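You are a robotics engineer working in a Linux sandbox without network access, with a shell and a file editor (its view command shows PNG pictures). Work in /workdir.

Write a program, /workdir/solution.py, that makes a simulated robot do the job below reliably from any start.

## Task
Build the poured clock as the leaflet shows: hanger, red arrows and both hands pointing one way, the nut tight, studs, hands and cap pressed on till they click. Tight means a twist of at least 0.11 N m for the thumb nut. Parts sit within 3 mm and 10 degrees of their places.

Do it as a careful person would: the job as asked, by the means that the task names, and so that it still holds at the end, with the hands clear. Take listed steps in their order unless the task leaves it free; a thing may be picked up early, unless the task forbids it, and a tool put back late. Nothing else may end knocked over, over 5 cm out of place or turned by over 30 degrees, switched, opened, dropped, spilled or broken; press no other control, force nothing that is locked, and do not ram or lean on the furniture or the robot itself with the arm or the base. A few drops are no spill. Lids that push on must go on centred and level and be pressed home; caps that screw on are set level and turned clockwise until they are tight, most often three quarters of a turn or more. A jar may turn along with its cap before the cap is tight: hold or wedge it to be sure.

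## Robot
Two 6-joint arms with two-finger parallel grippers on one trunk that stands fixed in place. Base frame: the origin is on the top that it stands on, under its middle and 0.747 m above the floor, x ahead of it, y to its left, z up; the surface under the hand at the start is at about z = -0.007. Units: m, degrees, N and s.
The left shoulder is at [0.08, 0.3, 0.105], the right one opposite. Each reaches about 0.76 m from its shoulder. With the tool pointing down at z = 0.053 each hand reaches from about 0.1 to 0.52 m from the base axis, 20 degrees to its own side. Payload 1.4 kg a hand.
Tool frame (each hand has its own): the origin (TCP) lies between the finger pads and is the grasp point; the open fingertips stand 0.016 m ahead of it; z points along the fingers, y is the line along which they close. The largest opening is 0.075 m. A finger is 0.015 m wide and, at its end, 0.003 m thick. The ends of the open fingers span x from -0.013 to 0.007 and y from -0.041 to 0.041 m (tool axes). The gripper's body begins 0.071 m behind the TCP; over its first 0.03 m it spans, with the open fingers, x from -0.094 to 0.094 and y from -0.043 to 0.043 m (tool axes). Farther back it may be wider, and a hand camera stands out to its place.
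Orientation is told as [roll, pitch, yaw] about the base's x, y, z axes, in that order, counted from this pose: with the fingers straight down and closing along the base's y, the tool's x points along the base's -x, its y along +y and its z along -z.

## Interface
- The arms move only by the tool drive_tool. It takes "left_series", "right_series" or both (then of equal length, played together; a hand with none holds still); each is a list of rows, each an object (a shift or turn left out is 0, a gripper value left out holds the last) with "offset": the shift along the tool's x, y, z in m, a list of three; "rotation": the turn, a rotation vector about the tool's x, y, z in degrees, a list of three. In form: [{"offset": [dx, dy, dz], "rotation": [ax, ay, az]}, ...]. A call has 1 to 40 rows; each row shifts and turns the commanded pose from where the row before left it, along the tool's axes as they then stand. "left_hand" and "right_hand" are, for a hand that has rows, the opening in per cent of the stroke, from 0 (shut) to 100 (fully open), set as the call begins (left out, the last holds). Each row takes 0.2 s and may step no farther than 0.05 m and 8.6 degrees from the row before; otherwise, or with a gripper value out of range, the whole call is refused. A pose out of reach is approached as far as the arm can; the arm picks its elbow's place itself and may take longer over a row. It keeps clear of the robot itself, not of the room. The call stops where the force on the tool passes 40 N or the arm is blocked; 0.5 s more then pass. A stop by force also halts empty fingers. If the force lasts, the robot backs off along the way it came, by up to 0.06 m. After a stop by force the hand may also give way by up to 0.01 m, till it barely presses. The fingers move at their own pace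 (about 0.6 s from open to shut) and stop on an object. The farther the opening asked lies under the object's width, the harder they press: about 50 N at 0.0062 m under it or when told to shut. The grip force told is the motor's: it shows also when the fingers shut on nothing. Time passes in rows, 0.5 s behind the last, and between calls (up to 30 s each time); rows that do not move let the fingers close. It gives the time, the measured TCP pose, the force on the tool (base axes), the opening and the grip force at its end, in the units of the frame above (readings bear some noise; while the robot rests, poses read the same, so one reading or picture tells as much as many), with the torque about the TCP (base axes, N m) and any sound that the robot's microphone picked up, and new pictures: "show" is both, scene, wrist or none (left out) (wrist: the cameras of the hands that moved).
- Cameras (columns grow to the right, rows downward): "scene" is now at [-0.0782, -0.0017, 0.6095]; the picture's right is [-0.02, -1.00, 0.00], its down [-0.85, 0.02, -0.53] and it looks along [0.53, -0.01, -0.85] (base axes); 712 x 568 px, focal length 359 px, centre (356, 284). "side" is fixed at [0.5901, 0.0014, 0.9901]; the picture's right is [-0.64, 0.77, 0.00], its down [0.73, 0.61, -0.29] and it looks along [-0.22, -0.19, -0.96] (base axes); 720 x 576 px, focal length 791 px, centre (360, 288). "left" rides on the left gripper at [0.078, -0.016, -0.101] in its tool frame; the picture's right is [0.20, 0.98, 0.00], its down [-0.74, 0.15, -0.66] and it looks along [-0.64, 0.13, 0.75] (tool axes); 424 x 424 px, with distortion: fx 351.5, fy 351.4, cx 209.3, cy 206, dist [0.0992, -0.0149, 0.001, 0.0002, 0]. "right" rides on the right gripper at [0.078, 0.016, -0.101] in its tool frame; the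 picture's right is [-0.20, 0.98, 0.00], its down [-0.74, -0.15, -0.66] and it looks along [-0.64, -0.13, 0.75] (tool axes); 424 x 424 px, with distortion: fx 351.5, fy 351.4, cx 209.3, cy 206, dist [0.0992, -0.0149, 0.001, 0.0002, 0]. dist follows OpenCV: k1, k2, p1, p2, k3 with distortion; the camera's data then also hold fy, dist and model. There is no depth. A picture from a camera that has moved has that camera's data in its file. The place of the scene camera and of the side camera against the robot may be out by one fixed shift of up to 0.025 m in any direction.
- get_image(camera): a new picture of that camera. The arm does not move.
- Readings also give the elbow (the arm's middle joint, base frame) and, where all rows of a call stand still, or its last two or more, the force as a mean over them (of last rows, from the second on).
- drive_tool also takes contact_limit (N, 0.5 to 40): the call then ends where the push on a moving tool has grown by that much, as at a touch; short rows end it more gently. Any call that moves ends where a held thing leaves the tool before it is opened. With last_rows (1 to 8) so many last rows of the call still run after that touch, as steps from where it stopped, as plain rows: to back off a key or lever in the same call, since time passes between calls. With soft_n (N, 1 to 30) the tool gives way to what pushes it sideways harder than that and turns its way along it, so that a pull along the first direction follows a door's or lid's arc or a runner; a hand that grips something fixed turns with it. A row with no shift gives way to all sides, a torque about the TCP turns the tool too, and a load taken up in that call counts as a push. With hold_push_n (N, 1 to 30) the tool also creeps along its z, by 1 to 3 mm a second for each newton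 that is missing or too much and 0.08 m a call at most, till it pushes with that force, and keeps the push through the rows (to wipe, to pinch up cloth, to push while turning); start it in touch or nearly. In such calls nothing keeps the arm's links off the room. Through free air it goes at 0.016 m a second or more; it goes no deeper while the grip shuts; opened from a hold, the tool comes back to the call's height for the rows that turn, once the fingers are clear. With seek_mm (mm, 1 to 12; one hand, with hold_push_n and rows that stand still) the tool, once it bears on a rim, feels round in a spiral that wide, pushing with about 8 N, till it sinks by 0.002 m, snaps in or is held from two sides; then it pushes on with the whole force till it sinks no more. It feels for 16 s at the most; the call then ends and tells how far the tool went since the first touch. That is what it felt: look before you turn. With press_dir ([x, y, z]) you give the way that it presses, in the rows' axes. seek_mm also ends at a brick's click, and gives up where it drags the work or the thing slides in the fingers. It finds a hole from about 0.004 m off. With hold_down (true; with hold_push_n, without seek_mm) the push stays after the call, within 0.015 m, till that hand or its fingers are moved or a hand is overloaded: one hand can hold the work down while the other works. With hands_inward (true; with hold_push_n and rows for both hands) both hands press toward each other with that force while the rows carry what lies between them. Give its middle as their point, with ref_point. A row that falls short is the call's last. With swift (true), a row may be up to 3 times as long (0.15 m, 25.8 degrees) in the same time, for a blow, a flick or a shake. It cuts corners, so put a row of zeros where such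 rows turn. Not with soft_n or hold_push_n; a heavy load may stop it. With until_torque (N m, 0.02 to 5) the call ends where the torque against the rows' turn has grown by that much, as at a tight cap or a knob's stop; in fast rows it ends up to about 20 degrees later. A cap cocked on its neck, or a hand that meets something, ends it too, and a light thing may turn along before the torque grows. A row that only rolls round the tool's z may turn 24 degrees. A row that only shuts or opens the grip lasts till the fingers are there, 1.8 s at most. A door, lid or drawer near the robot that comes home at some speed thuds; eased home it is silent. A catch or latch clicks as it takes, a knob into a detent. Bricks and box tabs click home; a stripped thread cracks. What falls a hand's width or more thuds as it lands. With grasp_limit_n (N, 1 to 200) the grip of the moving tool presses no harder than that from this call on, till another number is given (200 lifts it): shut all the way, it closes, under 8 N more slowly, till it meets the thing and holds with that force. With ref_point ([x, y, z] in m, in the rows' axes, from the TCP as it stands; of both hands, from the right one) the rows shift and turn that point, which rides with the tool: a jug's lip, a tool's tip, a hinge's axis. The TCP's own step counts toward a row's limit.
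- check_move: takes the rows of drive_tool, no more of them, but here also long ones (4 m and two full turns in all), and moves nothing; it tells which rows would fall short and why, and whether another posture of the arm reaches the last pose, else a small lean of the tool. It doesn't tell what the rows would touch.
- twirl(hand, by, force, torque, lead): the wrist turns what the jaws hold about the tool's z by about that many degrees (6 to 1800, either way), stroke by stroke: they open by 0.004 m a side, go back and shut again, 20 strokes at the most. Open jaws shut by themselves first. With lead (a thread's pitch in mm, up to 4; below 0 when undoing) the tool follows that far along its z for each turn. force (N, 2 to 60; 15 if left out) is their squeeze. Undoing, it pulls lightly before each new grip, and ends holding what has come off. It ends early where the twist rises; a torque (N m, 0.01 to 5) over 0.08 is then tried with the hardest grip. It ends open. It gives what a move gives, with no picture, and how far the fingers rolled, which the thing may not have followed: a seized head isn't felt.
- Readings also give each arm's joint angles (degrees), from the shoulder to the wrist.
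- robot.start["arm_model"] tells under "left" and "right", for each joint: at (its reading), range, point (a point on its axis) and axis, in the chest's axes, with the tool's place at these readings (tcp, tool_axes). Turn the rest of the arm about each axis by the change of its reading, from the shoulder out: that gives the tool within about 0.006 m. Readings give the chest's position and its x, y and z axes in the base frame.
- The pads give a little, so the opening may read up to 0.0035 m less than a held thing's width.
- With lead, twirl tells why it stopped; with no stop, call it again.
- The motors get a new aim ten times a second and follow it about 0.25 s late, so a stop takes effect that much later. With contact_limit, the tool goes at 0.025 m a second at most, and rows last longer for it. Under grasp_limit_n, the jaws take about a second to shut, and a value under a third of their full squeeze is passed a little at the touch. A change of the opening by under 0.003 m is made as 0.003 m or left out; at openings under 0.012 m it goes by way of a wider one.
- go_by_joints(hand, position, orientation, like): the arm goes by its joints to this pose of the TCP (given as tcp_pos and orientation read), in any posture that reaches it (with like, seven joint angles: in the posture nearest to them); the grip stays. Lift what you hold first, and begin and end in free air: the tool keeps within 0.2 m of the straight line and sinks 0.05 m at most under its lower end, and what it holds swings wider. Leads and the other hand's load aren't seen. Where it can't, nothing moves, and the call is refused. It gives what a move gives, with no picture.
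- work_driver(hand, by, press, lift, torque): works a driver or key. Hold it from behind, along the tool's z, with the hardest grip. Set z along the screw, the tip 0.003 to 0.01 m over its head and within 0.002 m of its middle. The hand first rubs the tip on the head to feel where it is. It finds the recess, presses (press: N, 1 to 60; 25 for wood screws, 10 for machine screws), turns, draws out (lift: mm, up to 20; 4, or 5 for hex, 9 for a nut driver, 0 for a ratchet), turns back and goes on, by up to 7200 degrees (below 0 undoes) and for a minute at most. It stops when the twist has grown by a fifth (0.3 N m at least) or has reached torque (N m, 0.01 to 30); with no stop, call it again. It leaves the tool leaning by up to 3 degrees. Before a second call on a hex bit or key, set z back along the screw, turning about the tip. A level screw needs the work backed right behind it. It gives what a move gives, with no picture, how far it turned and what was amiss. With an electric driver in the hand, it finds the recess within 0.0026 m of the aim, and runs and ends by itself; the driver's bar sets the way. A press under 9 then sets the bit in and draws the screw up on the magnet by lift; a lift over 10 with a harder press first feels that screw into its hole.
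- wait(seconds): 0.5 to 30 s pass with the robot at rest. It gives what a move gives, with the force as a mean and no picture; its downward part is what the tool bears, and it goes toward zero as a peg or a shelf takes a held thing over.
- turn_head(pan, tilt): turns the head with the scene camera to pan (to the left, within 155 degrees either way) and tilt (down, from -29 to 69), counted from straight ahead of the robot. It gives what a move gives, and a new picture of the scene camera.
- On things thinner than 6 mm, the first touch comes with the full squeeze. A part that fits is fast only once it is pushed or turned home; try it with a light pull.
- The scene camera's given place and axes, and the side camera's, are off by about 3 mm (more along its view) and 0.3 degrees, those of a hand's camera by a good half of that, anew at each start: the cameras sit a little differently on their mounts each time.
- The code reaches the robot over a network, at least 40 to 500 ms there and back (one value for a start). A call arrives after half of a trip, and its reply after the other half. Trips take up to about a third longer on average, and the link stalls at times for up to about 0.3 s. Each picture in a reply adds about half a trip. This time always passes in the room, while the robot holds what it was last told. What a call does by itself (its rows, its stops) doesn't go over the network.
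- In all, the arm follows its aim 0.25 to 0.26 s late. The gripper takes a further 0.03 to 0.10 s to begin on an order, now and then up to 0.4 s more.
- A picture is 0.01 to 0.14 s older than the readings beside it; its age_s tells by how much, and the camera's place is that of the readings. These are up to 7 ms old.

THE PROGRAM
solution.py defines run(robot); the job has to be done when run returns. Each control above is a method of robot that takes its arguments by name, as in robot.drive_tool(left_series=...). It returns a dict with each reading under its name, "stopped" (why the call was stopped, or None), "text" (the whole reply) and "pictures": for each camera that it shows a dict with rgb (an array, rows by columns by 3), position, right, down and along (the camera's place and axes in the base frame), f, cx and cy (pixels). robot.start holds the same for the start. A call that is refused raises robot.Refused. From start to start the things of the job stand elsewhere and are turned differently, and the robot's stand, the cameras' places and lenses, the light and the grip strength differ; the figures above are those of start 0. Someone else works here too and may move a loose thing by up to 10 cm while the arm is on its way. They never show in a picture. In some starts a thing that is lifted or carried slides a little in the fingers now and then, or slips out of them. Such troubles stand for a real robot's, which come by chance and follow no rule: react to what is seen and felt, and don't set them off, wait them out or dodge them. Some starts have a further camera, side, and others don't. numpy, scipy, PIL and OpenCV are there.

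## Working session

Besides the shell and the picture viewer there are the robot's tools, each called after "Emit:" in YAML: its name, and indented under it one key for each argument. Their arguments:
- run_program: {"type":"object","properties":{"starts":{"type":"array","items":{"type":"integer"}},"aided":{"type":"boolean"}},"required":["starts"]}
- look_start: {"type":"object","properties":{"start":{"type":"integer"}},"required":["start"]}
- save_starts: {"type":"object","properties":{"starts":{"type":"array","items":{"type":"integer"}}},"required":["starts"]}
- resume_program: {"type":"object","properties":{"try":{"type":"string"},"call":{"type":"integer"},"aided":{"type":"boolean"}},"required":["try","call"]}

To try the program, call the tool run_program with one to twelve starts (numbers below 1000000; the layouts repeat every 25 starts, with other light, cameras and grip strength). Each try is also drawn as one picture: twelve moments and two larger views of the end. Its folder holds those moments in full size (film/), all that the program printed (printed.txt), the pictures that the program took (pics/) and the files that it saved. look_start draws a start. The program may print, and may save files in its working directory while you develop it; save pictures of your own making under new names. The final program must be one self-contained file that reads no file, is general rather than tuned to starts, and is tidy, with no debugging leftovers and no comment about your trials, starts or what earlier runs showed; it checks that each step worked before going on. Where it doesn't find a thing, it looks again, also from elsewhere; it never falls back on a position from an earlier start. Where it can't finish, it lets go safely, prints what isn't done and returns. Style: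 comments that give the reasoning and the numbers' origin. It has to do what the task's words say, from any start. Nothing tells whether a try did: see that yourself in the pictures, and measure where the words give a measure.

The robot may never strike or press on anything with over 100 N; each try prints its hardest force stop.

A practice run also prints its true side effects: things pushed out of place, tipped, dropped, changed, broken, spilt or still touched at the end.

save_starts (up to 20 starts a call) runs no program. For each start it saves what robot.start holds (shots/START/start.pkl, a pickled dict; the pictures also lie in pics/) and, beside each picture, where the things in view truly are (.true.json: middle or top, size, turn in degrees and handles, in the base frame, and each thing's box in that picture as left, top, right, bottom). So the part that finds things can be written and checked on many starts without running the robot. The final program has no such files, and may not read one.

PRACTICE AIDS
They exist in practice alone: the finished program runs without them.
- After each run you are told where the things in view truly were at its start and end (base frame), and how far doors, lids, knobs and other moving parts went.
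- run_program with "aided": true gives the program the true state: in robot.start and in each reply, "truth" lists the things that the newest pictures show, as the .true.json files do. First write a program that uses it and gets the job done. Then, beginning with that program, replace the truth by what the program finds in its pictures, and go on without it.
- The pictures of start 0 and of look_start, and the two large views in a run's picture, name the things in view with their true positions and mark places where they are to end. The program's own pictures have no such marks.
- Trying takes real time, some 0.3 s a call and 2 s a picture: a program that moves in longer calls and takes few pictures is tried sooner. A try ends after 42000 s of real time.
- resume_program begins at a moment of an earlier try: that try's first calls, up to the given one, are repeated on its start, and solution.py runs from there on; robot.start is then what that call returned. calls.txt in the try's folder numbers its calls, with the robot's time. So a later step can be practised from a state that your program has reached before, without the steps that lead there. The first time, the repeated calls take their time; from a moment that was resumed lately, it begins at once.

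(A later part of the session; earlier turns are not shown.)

```bash
cd /workdir/dev; ./G 033_start2 surveyed TROUBLE cp | cut -c1-200; ./G 033_start2 '== trouble' 'TROUBLE' cp | cut -c1-150|tail -5;  ./G 033_start2 'plan rubber' TROUBLE mt | cut -c1-330; ./G 033_start16 'plan rubber' TROUBLE mt | cut -c1-330; ./G 033_start6 'plan rubber' TROUBLE mp rub,hol | tail -7| cut -c1-230;./G 033_start6 '== trouble' '' c | cut -c1-150
```

```text
== surveyed call 44 real 62s
plan movement left lean 0 way 9 tip 0 cost 1.1 pick 0 1 stations
c45 r 19r at [271.1 -296.5 386.6] lag [-2.3 0.3 -0.9] F [0 1 2] op 74.9
c46 l 13r at [170.2 164.2 50.7] lag [-4.3 1.9 -3.5] F [1 -2 2] op 74.6 
p24:move!(203 .17 m4.7) move!(203 .12 m2)
TROUBLE the movement is not seen where it should be
c107 l 5r at [426.8 138 54.2] lag [0.8 1.3 -8.2] F [0 -0 3] op 20.8
p51:boar(210 .95 m1.2) hold(193 .92 m1.3) move(113 .88 m0.9) hang!(114 .37 m0.9) hang!(102 .28 m3.1) thum(38 .92 m0.3) thum(38 .92 m0.3) hour!(39 .77 
c109 l 12r at [426 137.3 48.4] lag [-8.7 2.1 -4.9] F [-3 0 -1] op 20.8 ~
p52:boar(205 .98 m0.8) hold(193 .91 m0.9) move(121 .89 m0.8) hang!(112 .32 m1) hang(105 .67 m2.3)* hour!(41 .76 m0.3) hour(41 .83 m0.6) thum(40 .93 m0
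TROUBLE the robot refused a move: row 1 steps farther than a row can; nothing moved
plan rubber washer left lean 12 way 2 tip 0 cost 0.9 pick 0 1 stations miss [1.0 -0.8 0.8]
in hand [1.34 0.61 3.99 -0.6 -1.22 0.08]
rubber washer [317 -60 44] yaw -169 tilt 1 | est [314.9 -58.1 46.4] yaw -79 tilt 0.7
== held rubber washer call 156 real 260s miss [-0.0 0.1 0.6] [-0.2 0.0 34.8] [0.1 -0.0 26.3] [-0.4 0.2 20.0] [-0.3 0.1 19.9] ~ [0.1 0.4 10.9] [0.2 0.2 7.4] ~ [0.1 -0.6 7.1] ~ [0.9 0.4 7.2] [0.3 0.0 7.5] ~ [0.0 -0.5 7.4] ~ [2.5 -0.2 7.3] [0.1 0.2 7.6] ~ [0.2 -0.7 7.3] ~ [0.6 0.2 7.2] [0.3 -0.5 7.6] ~ [0.0 -0.6 7.5] ~ [0.8 -0.9 7.
TROUBLE the rubber washer does not go into its place
plan rubber washer left lean 28 way 3 tip 0 cost 1.3 pick 0 1 stations miss [0.5 0.4 -0.0]
in hand [1.09 0.82 4.32 0.24 -0.16 0.36]
rubber washer [381 -139 46] yaw -169 tilt 1 | est [371.6 -138.5 49.7] yaw -82.4 tilt 0.3
== held rubber washer call 127 real 175s miss [-1.2 -2.2 -0.7] miss [0.2 -1.0 0.7] [-0.2 -1.4 33.1] [-0.2 -1.5 23.3] [1.8 -2.5 19.4] ~ [1.6 -2.4 19.4] ~ [1.0 -2.2 19.4] [0.8 -2.1 19.4] ~ [0.2 -0.5 13.8] [1.1 -0.7 7.7] [2.0 -1.0 7.5] ~ [1.4 -0.6 7.5] ~ [2.3 -1.4 7.5] [0.6 -0.6 8.0] ~ [0.9 -0.1 8.1] ~ [2.6 -1.6 8.0] [0.4 -0.3 8.2]
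TROUBLE the rubber washer does not go into its place
p57:hold(258 .98 m0.7) rubb(73 .93 m0.3) [0.0 -0.5 25.4]
p58:hold(242 .95 m0.3) rubb(64 .83 m0.6) rubb(62 .94 m0.3)* [0.9 -0.1 16.1]
p59:hold(232 .94 m0.8) rubb!(63 .56 m0.3) rubb!(78 .42 m2.7) [0.1 0.1 6.9]
p60:hold(278 .98 m0.6) rubb!(43 .63 m1.2) rubb!(43 .63 m0.9)
p61:hold(332 .93 m1.2) rubb!(46 .50 m1.6) rubb!(46 .54 m1.1)
p62:hold(329 .92 m1.4) rubb!(41 .66 m1.5) rubb!(41 .68 m1.1) rubb!(55 .54 m3.6)
TROUBLE the rubber washer is not seen where it was set down
== trouble call 130 real 177s
c131 r 3r at [352.1 -221.5 77.5] lag [0.7 -0.5 -0.3] F [2 1 0] op 75 
c132 r 11r at [351.6 -221.1 137.2] lag [0.8 -0.2 2.5] F [-0 -0 -0] op 75
c133 r 3r at [320.7 -230.6 142.2] lag [1.1 -0 0] F [-2 -0 -1] op 75 
c135 r 2r at [320.8 -231.3 142.7] lag [1.2 0.1 0.1] F [-0 -1 -1] op 75 
c137 r 4r at [359.9 -219.3 78.1] lag [-0.2 0.3 -2.5] F [-2 -1 -0] op 75 
c139 r 3r at [354.3 -221.9 77.2] lag [-1.1 -1 -0.2] F [1 1 1] op 75 
c141 r 3r at [329.3 -224.9 123.4] lag [1.6 0.9 0.6] F [-3 -1 -2] op 75 
c143 r 9r at [272.1 -298.8 402.8] lag [-2 1.1 1.2] F [-1 2 -3] op 75
c144 l 14r at [253.3 -63.9 222.8] lag [-1.4 -2.3 -1.5] F [-0 1 -0] op 75 
c146 l 7r at [281.8 -167.2 60.8] lag [-0.6 -2.3 2.5] F [-2 4 -2] op 75 
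c148 l 19r at [269.6 302.5 387.7] lag [-0.4 2.1 -2.4] F [-1 0 2] op 75
c149 r 19r at [566 -640.6 53.4] lag [0.2 -2.6 -2.4] F [1 -0 0] op 75 
c151 r 18r at [272.3 -297.9 401.3] lag [-1.5 1.3 -0] F [1 2 3] op 75
c153 l 28r at [-97.4 248.4 68.4] lag [-0 0 -2.5] F [-1 1 0] op 75 
c155 l 34r at [276.4 -189.2 60.4] lag [0.9 -1.6 -0.8] F [-0 1 0] op 75 
route arch 1 crowding 1.4 rows 31.1
c157 l 33r at [-58.8 238.2 67] lag [-0.6 -0.9 -1] F [-0 0 0] op 75 
route arch 1 crowding 1.3 rows 46.8
c159 l 40r at [202.1 472.2 366] lag [-1.1 0.5 -0.2] F [1 1 4] op 75 
c160 l 8r at [109.3 447 137.8] lag [-0.4 -0.9 -1.5] F [-0 0 1] op 75 
c162 l 18r at [271.2 304.1 384.7] lag [-0.1 -0.9 0.5] F [0 1 1] op 75
c163 r 13r at [548.8 -361.1 105.2] lag [1.8 -2.3 -1.5] F [-2 -1 -1] op 75 
route arch 1 crowding 0.3 rows 27.5
c165 r 29r at [94.1 -2.9 50] lag [-1.8 -0.6 0.2] F [0 1 1] op 75 
route arch 1 crowding 0.5 rows 40.1
c167 r 40r at [33.5 -542.7 60.3] lag [-1.5 -0.1 -0.4] F [0 -2 1] op 75 
c168 r 2r at [16 -541.6 60.8] lag [-1.1 0.5 -0.5] F [1 -1 -0] op 75 
c170 r 17r at [271.3 -298.9 404] lag [-1.2 2 0.2] F [-1 -1 -3] op 75
c171 l 36r at [-66.2 193 65.1] lag [-0.1 0.2 -1.4] F [-1 -0 0] op 75 
c173 l 35r at [271.2 303.2 385.3] lag [-0.1 1.9 -0.1] F [1 -2 3] op 75
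c174 r 14r at [537.1 -328.7 82.1] lag [1 -1.9 -2.9] F [0 1 0] op 75 
c176 r 13r at [272.3 -298.1 403.7] lag [-1.9 1.7 -2.1] F [0 1 3] op 75
c177 l 31r at [-96.9 162.3 66.4] lag [0.7 -1.1 -2] F [-1 -1 2] op 75 
c180 l 35r at [280 -182.6 59.7] lag [0.5 -1.8 0.2] F [-1 2 -1] op 75 
c182 l 9r at [112.5 -167.8 53.3] lag [-2.2 -0.7 3.5] F [-0 -1 0] op 75 
route arch 1 crowding 18 rows 33.5
TROUBLE there is no clear way for the left arm
== trouble call 183 real 271s
c184 l 3r at [112.9 -167.3 52.6] lag [-2.3 -0.7 3.5] F [1 -2 -1] op 75 
c185 l 11r at [113.8 -167.2 112.7] lag [-1.3 -0.3 1.1] F [-0 1 -1] op 75
c186 l 20r at [270.3 302.9 387.3] lag [-2 2.3 -0.2] F [1 0 3] op 75
c187 r 9r at [321.3 -231.8 141.9] lag [0.1 0.9 -2.1] F [-1 0 0] op 75 
c189 r 8r at [536.2 -186.5 83.3] lag [3.9 -2.6 -1.3] F [5 0 1] op 75 
c191 r 13r at [272.9 -298.3 402] lag [-2.5 0.3 -0.4] F [1 0 -0] op 75
c192 l 13r at [199.8 501 118.5] lag [-1 0.2 -0.5] F [2 0 2] op 75 
route arch 1 crowding 10 rows 51
c194 l 40r at [-60 134.2 390.8] lag [0.3 0.7 0.6] F [2 -1 -5] op 75 
c195 l 12r at [-88.3 182.1 62.8] lag [0.7 0.8 -0.8] F [-1 -2 1] op 75 
c197 l 40r at [349.7 50.7 83.2] lag [-0.7 1.2 -3.8] F [-0 0 1] op 75 
c199 l 13r at [268.4 304.6 386] lag [-1.3 1.2 1.2] F [-0 2 -4] op 75
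c200 r 14r at [552.3 -223.3 106.7] lag [0.5 -1.2 -3] F [2 0 2] op 75 
c202 r 13r at [272.6 -297.5 404.3] lag [-2.2 -0.1 -2] F [-1 1 -2] op 75
c204 r 12r at [267.9 -218.1 64.3] lag [-0.8 1.3 -2] F [0 -1 1] op 75 
c206 r 11r at [271.8 -297.8 403.7] lag [-1.8 -0.2 1.1] F [1 -1 3] op 75
route arch 1 crowding 2 rows 42.1
c207 l 40r at [-112.3 173 145.7] lag [0.1 0.1 -0.8] F [1 -1 -0] op 75 
c208 l 4r at [-75 223.4 61.5] lag [0.2 0.4 -1.2] F [-0 -0 -0] op 75 
route arch 1 crowding 2.1 rows 65.4
c210 l 40r at [261.2 243 384.9] lag [0.9 0.9 0.6] F [-1 -0 2] op 75 
c211 l 27r at [106.1 446.5 138] lag [-0.4 0.7 -1.4] F [1 0 0] op 75 
route arch 1 crowding 0.2 rows 45.8
c213 l 40r at [198.8 39.1 100.2] lag [-0.8 -1.9 0.4] F [-1 2 -1] op 75 
c214 l 7r at [94.8 1.7 49.8] lag [-2.1 -0.1 -2.3] F [1 -2 2] op 75 
c216 l 27r at [267.3 305.3 386.8] lag [-0.3 0.1 0.3] F [0 -1 -5] op 75
c217 r 13r at [548.9 -361 107.1] lag [1.6 -2.3 -3] F [0 0 1] op 75 
c219 r 24r at [83.3 192.5 85.2] lag [0.2 -1 2.2] F [1 2 0] op 75 
route arch 1 crowding 0.3 rows 42.3
c221 r 40r at [14.4 -577.7 159.2] lag [-2.5 0.7 -1.7] F [-0 -0 1] op 75 
c222 r 4r at [17.3 -541.7 60.2] lag [-0.8 1.8 -1.8] F [1 -1 1] op 75 
c224 r 17r at [270.8 -297.2 403.6] lag [-0.9 0.5 1.3] F [0 -1 -3] op 75
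c225 l 31r at [-98.7 163.2 67] lag [1.5 0.2 -2.2] F [-0 -0 0] op 75 
c227 l 30r at [267 304.8 387] lag [0.1 0.9 0.1] F [-0 1 -2] op 75
c228 r 14r at [535.4 -326.5 83.2] lag [1.5 -2.4 -1.7] F [-1 1 1] op 75 
c230 r 4r at [550.6 -224.2 103] lag [1.6 -1.3 2.7] F [8 -0 3] op 75 
c233 r 13r at [271.6 -296.9 401.9] lag [-1.3 -0.7 0.3] F [0 -1 -3] op 75
c234 l 21r at [110.4 479.2 62.8] lag [-0.5 0.6 0.1] F [3 1 1] op 75 
c236 l 30r at [276.7 -184.5 61.2] lag [-0.3 -0.2 -1.7] F [2 -2 1] op 75 
c238 l 9r at [113.1 -170.5 53.5] lag [-1.3 -0.1 3.3] F [1 -1 -0] op 75 
c240 l 27r at [650.2 422.3 119.8] lag [1.4 1 -2] F [1 0 0] op 75 
c242 l 15r at [266.5 304.8 385.3] lag [0.4 -1.3 -0.6] F [0 -0 -4] op 75
c243 r 14r at [531.3 -265 69.3] lag [0.7 1 -3.7] F [-0 0 0] op 75 
c245 r 21r at [86.5 187.4 85.7] lag [-1.4 -0.8 1.7] F [0 2 1] op 75 
route arch 1 crowding 54.5 rows 12.2
TROUBLE there is no clear way for the right arm
== trouble call 246 real 382s
end 246 calls 104 pictures real 382s
```

```bash
cd /workdir; ls; wc -l src/*.py; ls dev; ls runs | tail -12
```

```text
dev
pics
runs
shots
solution.py
src
start0
v
   136 src/a_base.py
   260 src/b_shapes.py
   108 src/c_belief.py
   258 src/d_vision.py
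   202 src/e_arm.py
   189 src/f_world.py
   192 src/g_motion.py
   192 src/h_search.py
   232 src/i_planning.py
   303 src/j_handling.py
   102 src/k_job.py
  2174 total
G
L
S
__pycache__
armfit.py
avg_side.py
build.py
cam.py
colors.py
dialC.pkl
dialba.py
ed.py
fing.py
fingba.py
fingba2.py
geo.pkl
geo.py
geoba.py
geoq.pkl
gr.py
hooks.py
kin.py
lay.py
lf.py
live.py
m1.py
m2.py
m3.py
m4.py
m5.py
m6.py
m7.py
m8.py
m9.py
masks.pkl
mont.py
mv.py
mv2.py
off.py
old_handling.py
ov.py
ov2.py
prog.py
r1.py
r2.py
resume.txt
runs.py
s4.py
s5.py
step.pkl
step.py
step2.py
step3.py
t_ba.py
t_cls.py
t_cm.py
t_dial.py
t_gam.py
t_head.py
t_id.py
t_plan.py
t_shaft.py
truth.py
027_start32
027_start7
028_start7
030_start2
030_start21
031_start2
031_start21
032_start21
033_start16
033_start2
033_start6
033_start8
```

```bash
cd /workdir; cat src/a_base.py src/b_shapes.py
```

```text
"""Builds the poured clock of the leaflet.

The arms are soft and their readings are some degrees out, while the parts fit within
tenths of a millimetre. So one Kalman filter keeps the errors of both arms and of the
cameras together with the poses of all things, and every picture updates it by fitting the
things' edges. Each part is brought over its seat by that filter, finds the last half
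millimetre by touch, and is looked at again before the next one is taken.

Lengths are millimetres and angles radians, except at the robot's interface.
"""
import copy
import itertools

import cv2
import numpy as np
from numpy.linalg import inv, norm
from scipy.spatial import ConvexHull
from scipy.spatial.transform import Rotation

DEG = np.pi / 180
X, Y, Z = range(3)


class Trouble(Exception):
    """A step did not work out; it may be tried again."""


class Stopped(Trouble):
    """The robot ended a move early."""


# ------------------------------------------------------------------ poses

def shift(x=0.0, y=0.0, z=0.0):
    pose = np.eye(4)
    pose[:3, 3] = x, y, z
    return pose


def turn(axis, angle):
    """The pose turned about one axis; an array of angles gives an array of poses."""
    pose = np.tile(np.eye(4), np.shape(angle) + (1, 1))
    a, b = (axis + 1) % 3, (axis + 2) % 3
    pose[..., a, a] = pose[..., b, b] = np.cos(angle)
    pose[..., b, a] = np.sin(angle)
    pose[..., a, b] = -np.sin(angle)
    return pose


def twist(six):
    """Shift and rotation vector as a pose."""
    six = np.asarray(six, float)
    pose = np.tile(np.eye(4), six.shape[:-1] + (1, 1))
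    pose[..., :3, :3] = Rotation.from_rotvec(six[..., 3:]).as_matrix()
    pose[..., :3, 3] = six[..., :3]
    return pose


def untwist(pose):
    return np.r_[pose[:3, 3], Rotation.from_matrix(pose[:3, :3]).as_rotvec()]


def apply(pose, points):
    return points @ np.swapaxes(pose[..., :3, :3], -1, -2) + pose[..., None, :3, 3]


def adjoint(pose):
    """Carries a small twist from the pose's own axes to the axes it is given in."""
    out = np.zeros((6, 6))
    out[:3, :3] = out[3:, 3:] = pose[:3, :3]
    out[:3, 3:] = np.cross(pose[:3, 3], pose[:3, :3].T).T
    return out


def wrap(angle):
    return (angle + np.pi) % (2 * np.pi) - np.pi


def yaw_of(pose):
    return np.arctan2(pose[1, 0] - pose[0, 1], pose[0, 0] + pose[1, 1])


def tilt_of(pose):
    return np.arccos(np.clip(pose[2, 2], -1, 1))


def upright(pose):
    """The pose with its tilt taken out."""
    return shift(*pose[:3, 3]) @ turn(Z, yaw_of(pose))


# ------------------------------------------------------------------ arm kinematics

# Offset and axis of each joint, and the joints' ranges, as in robot.start["arm_model"].
# The fingers stand 44 mm off the last joint's axis.
LINKS = [((60, 0, 105), Z), ((20, 0, 0), Y), ((0, 0, 264), Y),
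         ((-60, 0, 245), Y), ((0, 0, 74), X), ((0, 0, 0), Z)]
TCP = np.array([44, 0, 166.2])
ARM_Y = 300
RANGES = DEG * np.array([[-148, -88, 2, -88, -88, -118], [148, 118, 175, 88, 88, 118]])
STRAIGHT = np.arctan2(60, 245)          # the elbow's reading with the arm stretched out
STROKE = 75
DOWN = turn(Y, np.pi)                   # the tool's axes with the fingers straight down


def link_poses(side, joints):
    """Poses of the six links and of the tool; side is 1 for the left arm, -1 for the right."""
    pose, poses = shift(y=side * ARM_Y), []
    for k, (offset, axis) in enumerate(LINKS):
        pose = pose @ shift(*offset) @ turn(axis, joints[..., k])
        poses.append(pose)
    return poses + [pose @ shift(*TCP)]


def joints_for(side, tool):
    """Closed-form joint angles with the elbow up; NaN where a pose is out of reach."""
    wrist = tool[..., :3, 3] - tool[..., :3, :3] @ TCP - LINKS[0][0] - [0, side * ARM_Y, 0]
    swivel = np.arctan2(wrist[..., 1], wrist[..., 0])
    hand = turn(Z, -swivel) @ tool
    pitch = np.arctan2(hand[..., 0, 2], hand[..., 2, 2]) % (2 * np.pi)
    out = norm(wrist[..., :2], axis=-1) - 20 - 74 * np.sin(pitch)
    up = wrist[..., 2] - 74 * np.cos(pitch)
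    upper, fore = 264, np.hypot(245, 60)
    cosine = (out ** 2 + up ** 2 - upper ** 2 - fore ** 2) / (2 * upper * fore)
    bend = np.arccos(np.where(abs(cosine) < 1.004, np.clip(cosine, -1, 1), np.nan))
    shoulder = np.arctan2(out, up) - np.arctan2(fore * np.sin(bend), upper + fore * cosine)
    elbow = bend + STRAIGHT
    return np.stack([swivel, shoulder, elbow, pitch - shoulder - elbow,
                     np.arcsin(np.clip(-hand[..., 1, 2], -1, 1)),
                     np.arctan2(hand[..., 1, 0], hand[..., 1, 1])], -1)


def joint_room(joints):
    """How far the joint nearest to its end stop is from it; negative if out of reach."""
    room = np.minimum(joints - RANGES[0], RANGES[1] - joints).min(-1)
    return np.nan_to_num(room, nan=-1.0)
# ------------------------------------------------------------------ shapes

TABLE, GREY, DARK, PAPER, WOOD, GOLD, RED, BLUE = range(8)      # colour classes


def box(x0, x1, y0, y1):
    (x0, x1), (y0, y1) = sorted((x0, x1)), sorted((y0, y1))
    return np.array([[x0, y0], [x1, y0], [x1, y1], [x0, y1]], float)


def circle(diameter, x=0.0, y=0.0, corners=32):
    """A polygon whose sides touch the circle."""
    angle = (np.arange(corners) + 0.5) * 2 * np.pi / corners
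    return [x, y] + diameter / 2 / np.cos(np.pi / corners) * np.c_[np.cos(angle), np.sin(angle)]


def grid(xs, ys):
    return np.array(list(itertools.product(xs, ys)), float)


def at_height(outline, z):
    return np.c_[outline, np.full(len(outline), z)]


class Shape:
    """What a thing looks like: edge points, convex solids and spots of known colour."""

    def __init__(self, spacing):
        self.spacing = spacing
        self.edges = np.zeros((0, 13))      # point, direction, both faces' normals, is it sharp
        self.spots = np.zeros((0, 5))       # point, colour class, weight (below 0: not this class)
        self.solids = []                    # each as its planes' equations and its corners
        self.corners = np.zeros((0, 3))

    @property
    def middle(self):
        return (self.corners.min(0) + self.corners.max(0)) / 2

    def line(self, start, end, left=(0, 0, 1), right=(0, 0, 1), sharp=True):
        way = np.subtract(end, start)
        count = max(1, round(norm(way) / self.spacing))
        points = start + np.outer((np.arange(count) + 0.5) / count, way)
        rest = np.tile(np.r_[way / norm(way), left, right, sharp], (count, 1))
        self.edges = np.r_[self.edges, np.c_[points, rest]]
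        return self

    def mark(self, outline, z):
        """An outline on a level face: a print or the mouth of a hole."""
        points = at_height(outline, z)
        for start, end in zip(points, np.roll(points, -1, 0)):
            self.line(start, end)
        return self

    def bore(self, diameter, height, x=0.0, y=0.0):
        """A hole right through: one sees the near half of its top and the far half of its foot."""
        outline = circle(diameter, x, y, 24)
        for start, end in zip(outline, np.roll(outline, -1, 0)):
            inward = [*([x, y] - (start + end) / 2), 0]
            self.line([*start, height], [*end, height], (0, 0, 1), inward, False)
            self.line([*start, 0], [*end, 0], (0, 0, -1), inward, False)
        return self

    def solid(self, corners):
        self.solids.append((np.unique(ConvexHull(corners).equations.round(5), axis=0), corners))
        self.corners = np.r_[self.corners, corners]
        return self

    def loft(self, levels):
        """A convex body through (outline, height, sharp) levels. Edges that are not sharp,
        or have no contrast across them, count only where they form the silhouette."""
        rings = np.array([at_height(outline, z) for outline, z, _ in levels])
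        ahead = np.roll(rings, -1, 1)
        faces = np.cross(ahead[:-1] - rings[:-1], rings[1:] - rings[:-1])
        faces /= norm(faces, axis=2, keepdims=True)
        lid = np.broadcast_to([0.0, 0.0, 1.0], faces[:1].shape)
        faces = np.r_[-lid, faces, lid]
        for level, k in np.ndindex(rings.shape[:2]):
            below, above = faces[level], faces[level + 1]
            self.line(rings[level, k], ahead[level, k], below[k], above[k], levels[level][2])
            if level:
                self.line(rings[level - 1, k], rings[level, k], below[k - 1], below[k], False)
        return self.solid(rings[:, ::max(1, rings.shape[1] // 16)].reshape(-1, 3))

    def prism(self, outline, z0, z1, sharp_top=True):
        return self.loft([(outline, z0, False), (outline, z1, sharp_top)])

    def lathe(self, profile):
        return self.loft([(circle(diameter), z, False) for diameter, z in profile])

    def colour(self, kind, points, z, weight=1.0):
        points = at_height(np.reshape(points, (-1, 2)), z)
        rest = np.tile([kind, weight / len(points)], (len(points), 1))
        self.spots = np.r_[self.spots, np.c_[points, rest]]
        return self

    def arrow(self, half_width, base, tip, z, weight):
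        outline = np.array([[-half_width, base], [half_width, base], [0, tip]])
        return self.mark(outline, z).colour(RED, 0.3 * outline + 0.7 * outline.mean(0), z, weight)


# All sizes below were measured by fitting these shapes to close pictures of the kit.
# Each thing's origin is under its axis, and its arrow or tip points along +y.

def holder_shape():
    shape = Shape(4).prism(box(-85, 85, -75, 100), 0, 11.7).arrow(11.8, 80.4, 97.1, 12, 0.5)
    bracket = [(34.7, -34.7), (34.7, 34.7), (14.1, 34.7), (14.1, 28.8),
               (28.8, 28.8), (28.8, -28.8), (14.1, -28.8), (14.1, -34.7)]
    for sx in (-1, 1):
        shape.mark(np.multiply(bracket, [sx, 1]), 18.2)
        bars = [box(sx * 28.8, sx * 34.7, -34.7, 34.7)]
        for sy in (-1, 1):
            shape.prism(circle(13.7, sx * 46.1, sy * 46.1), 12, 33)
            bars.append(box(sx * 14.1, sx * 28.8, sy * 28.8, sy * 34.7))
        for bar in bars:
            shape.solid(np.r_[at_height(bar, 12), at_height(bar, 18.2)])
    plate = np.r_[grid((-73, 73), (-63, -25, 12, 50, 88)), grid((-30, 30), (-63, 88)), [[0, 62]]]
    around = np.r_[grid((-99, 99), (-55, 12, 80)), grid((-65, 0, 65), (-89, 114))]
    return shape.colour(GREY, plate, 12).colour(GREY, around, 12, -0.7)


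def board_shape():
    shape = Shape(4).prism(box(-90, 90, -110, 110), 0, 7.6).prism(box(-80, 80, -42, -18), 8, 18)
    for y in (20, 50):
        shape.prism(box(-19.9, 79.7, y - 3.8, y + 3.8), 8, 17.7)
    for x in (-60, -20, 20, 60):
        shape.mark(circle(6.6, x, -30, 16), 18)
    for name in ("hanger", "rubber washer", "steel washer", "thumb nut"):
        for diameter, top in ((12, 17.7), (6, 24.5)):           # a pedestal and its peg
            outline = circle(diameter, *ON_BOARD[name][:2], 8)
            shape.solid(np.r_[at_height(outline, 8), at_height(outline, top)])
    wood = np.r_[grid((-80, 80), (-100, -60, 0, 60, 100)), grid((-30, 25), (-55, 0, 100))]
    around = np.r_[grid((-104, 104), (-90, 0, 90)), grid((-70, 0, 70), (-124, 124))]
    return shape.colour(WOOD, wood, 8).colour(WOOD, around, 8, -0.7)


def dial_shape():
    shape = Shape(3).prism(circle(150, corners=96), 0, 5, False).mark(circle(8.6), 5)
    for hour in range(12):
        outline = box(-1.2, 1.2, 56.9, 69.2) if hour % 3 else circle(6.5, 0, 60, 24)
        shape.mark(outline @ turn(Z, hour * 30 * DEG)[:2, :2], 5)
    shape.colour(BLUE, np.r_[circle(125, corners=12), circle(40, corners=5)], 5)
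    shape.colour(BLUE, circle(178, corners=12), 5, -0.7).colour(BLUE, [0, 37.5], 5, -0.3)
    shape.colour(GOLD, circle(124, corners=12) @ turn(Z, 15 * DEG)[:2, :2], 5, 0.01)
    return shape.arrow(6.1, 33.1, 46, 5, 0.5)


def movement_shape():
    def square(inset):                  # 56 mm wide; chamfers stand in for its rounded edges
        corners = circle(2 * (2.75 - inset), corners=8)
        return corners + 25.25 * np.sign(corners)

    shape = Shape(2).loft([(square(inset), z, False)
                           for inset, z in ((1.8, 0), (0, 1.8), (0, 15.3), (1.8, 17.1))])
    for (_, z0), (diameter, z1) in zip([(0, 17.2)] + SHAFT, SHAFT):
        shape.prism(circle(diameter, corners=16), z0, z1, False)
    shape.colour(DARK, np.r_[grid((-20, 20), (-20, 0, 20)), [[0, -20]]], 17.1)
    shape.colour(GOLD, [0, 0], 25, 0.01)
    return shape.colour(DARK, circle(104, corners=10), 10, -1).arrow(7.4, 16, 26.5, 17.2, 0.8)


def washer_shape(diameter, height, kind):
    shape = Shape(1).prism(circle(diameter, corners=48), 0, height, False)
    shape.bore(8.6, height).colour(kind, circle(diameter / 2 + 4.3, corners=8), height)
    return shape.colour(kind, circle(diameter + 12, corners=8), height / 2, -0.7)


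def nut_shape():
    shape = Shape(1).prism(circle(22.5, corners=48), 0, 8).mark(circle(8.5), 8)
    return shape.colour(GOLD, circle(16, corners=8), 8).colour(GOLD, circle(40, corners=8), 4, -0.7)


def hanger_shape():
    shape = Shape(1.5).prism(box(-11, 11, -12, 46), 0, 1.2, False)
    shape.prism(box(-5.9, 5.9, 46, 60), 0, 1.2, False)
    shape.bore(8.6, 1.2).bore(5.3, 1.2, 0, 53)
    shape.colour(GREY, grid((-7, 7), (-7, 10, 25, 40)), 1.2)
    return shape.colour(GREY, grid((-17, 17), (-7, 10, 25, 40)), 0, -0.7)


def hand_shape(hole, half_width, widest, length, kind):
    blade = [(3, 6), (half_width, widest), (0, length), (-half_width, widest), (-3, 6)]
    shape = Shape(1.5).prism(circle(15), 0, 6.5).mark(circle(hole, corners=24), 6.5)
    shape.prism(np.array(blade), 0, 1.3, False)
    along = np.linspace(12, 0.87 * length, 5)
    shape.colour(kind, grid([0], along), 1.3, 0.6).colour(kind, circle(10, corners=6), 6.5, 0.4)
    return shape.colour(kind, grid((-13, 13), along), 0, -0.7)


def knob_shape(profile, kind):
    """A stud or the cap: 12 mm wide and round."""
    top = profile[-1][1]
    shape = Shape(1).lathe(profile).colour(kind, circle(5, corners=6), top)
    return shape.colour(kind, circle(30, corners=8), top - 5, -0.7)


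def leaflet_shape():
    """An A3 sheet that leans back on its foot; the origin is under its front edge."""
    foot, top = box(-210, 210, 0, 136), box(-210, 210, 134, 136)
    shape = Shape(6).loft([(foot, 0, False), (top, 265, False)])
    shape.solid(np.r_[at_height(box(-210, 210, 0, 195), 0), at_height(foot, 3)])
    for part in (0.07, 0.36, 0.65, 0.94):
        y, z = [134 * part - 1], 265 * part
        shape.colour(PAPER, grid(np.linspace(-195, 195, 7), y), z, 0.25)
        shape.colour(PAPER, grid((-232, 232), y), z, -0.08)
    shape.colour(PAPER, grid((-150, 0, 150), [145]), 287, -0.2)
    return shape.colour(TABLE, grid(np.linspace(-195, 195, 7), [-14]), 0, 0.4)


def finger_outline(opening):
    """Lines of both fingers that their camera sees against the background, in tool axes."""
    lines = ([(6, 0, 13.8), (-3.2, 0, 13.8)],
             [(-4.23, 0, 13.8), (-20.4, 0.29, -4), (-36.4, 1.4, -22), (-51.55, 2.5, -38)],
             [(7, 2.92, 13), (7.1, 7.52, -13.2), (7.2, 20.7, -45)],
             [(7, 0.4, 13.8), (7, 2.2, 13.8)])
    shape = Shape(1.5)
    for side, line in itertools.product((-1, 1), lines):
        points = np.add(line, [0, opening / 2, 0]) * [1, side, 1]
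        for start, end in zip(points, points[1:]):
            shape.line(start, end, (1, 0, 0), (1, 0, 0))
    return shape


# The movement's shaft from the thread up to the pin: diameter and height of each step.
SHAFT = [(7.7, 33.5), (7.3, 39), (5.9, 45.4), (3.9, 52.2), (2.2, 57)]
# Where the parts lie on the parts board, 18 mm over its underside: x, y and turn.
ON_BOARD = {"hanger": (-60, 30, 0), "rubber washer": (-60, -85, 0),
            "steel washer": (-10, -85, 0), "thumb nut": (40, -85, 0),
            "hour hand": (5, 88, np.pi), "minute hand": (55, 88, np.pi)}
SHAPES = {
    "holder": holder_shape(), "board": board_shape(), "dial": dial_shape(),
    "movement": movement_shape(), "leaflet": leaflet_shape(), "hanger": hanger_shape(),
    "puck": Shape(3).prism(circle(76, corners=64), 0, 35).colour(WOOD, circle(50, corners=8), 35),
    "rubber washer": washer_shape(24, 3, DARK), "steel washer": washer_shape(20, 1.6, GREY),
    "thumb nut": nut_shape(),
    "hour hand": hand_shape(6, 6.4, 27.7, 40, GREY),
    "minute hand": hand_shape(4.2, 4.4, 47.6, 68, GOLD),
    "stud": knob_shape([(12, 4.6), (12, 12.2), (11.1, 13.3), (9, 13.7)], GOLD)
    .lathe([(3.5, 0), (6, 1.8), (6, 4.6)]),
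    "cap": knob_shape([(12, 0), (12, 9), (6, 12.2)], RED),
}
KNOBS = ("stud", "cap")
ROUND = KNOBS + ("rubber washer", "steel washer", "thumb nut")
PRESSED = KNOBS + ("hour hand", "minute hand")
# The leaflet's steps in their order. For each part: the height of its seat on what takes it
# (the nut's is the top of the thread), the height over that below which it has passed every
# edge on which it can catch, and the height at which the hand aims.
SEATS = {"movement": (12, 2.5, -2), "hanger": (17.1, 6, 3.5), "rubber washer": (18.3, 7, 4),
         "dial": (21.2, 15, 12.5), "steel washer": (26.2, 7, 4), "thumb nut": (33.5, 2.8, -2),
         "stud": (0.4, 2.4, -3), "hour hand": (39, 4, -2), "minute hand": (45.4, 4.2, -2),
         "cap": (52.2, 2.5, -3)}
NUT_DOWN = 27.7                         # the nut's height on the movement when it is tight


def resting_poses(thing):
    """How a thing can rest on a level face: upright, and a knob also on its side or head."""
    if thing.name not in KNOBS:
        return [np.eye(4)]
    height = thing.shape.corners[:, Z].max()
    return [np.eye(4), shift(z=6) @ turn(Y, np.pi / 2) @ shift(z=-height / 2),
            shift(z=height) @ turn(Y, np.pi)]
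```

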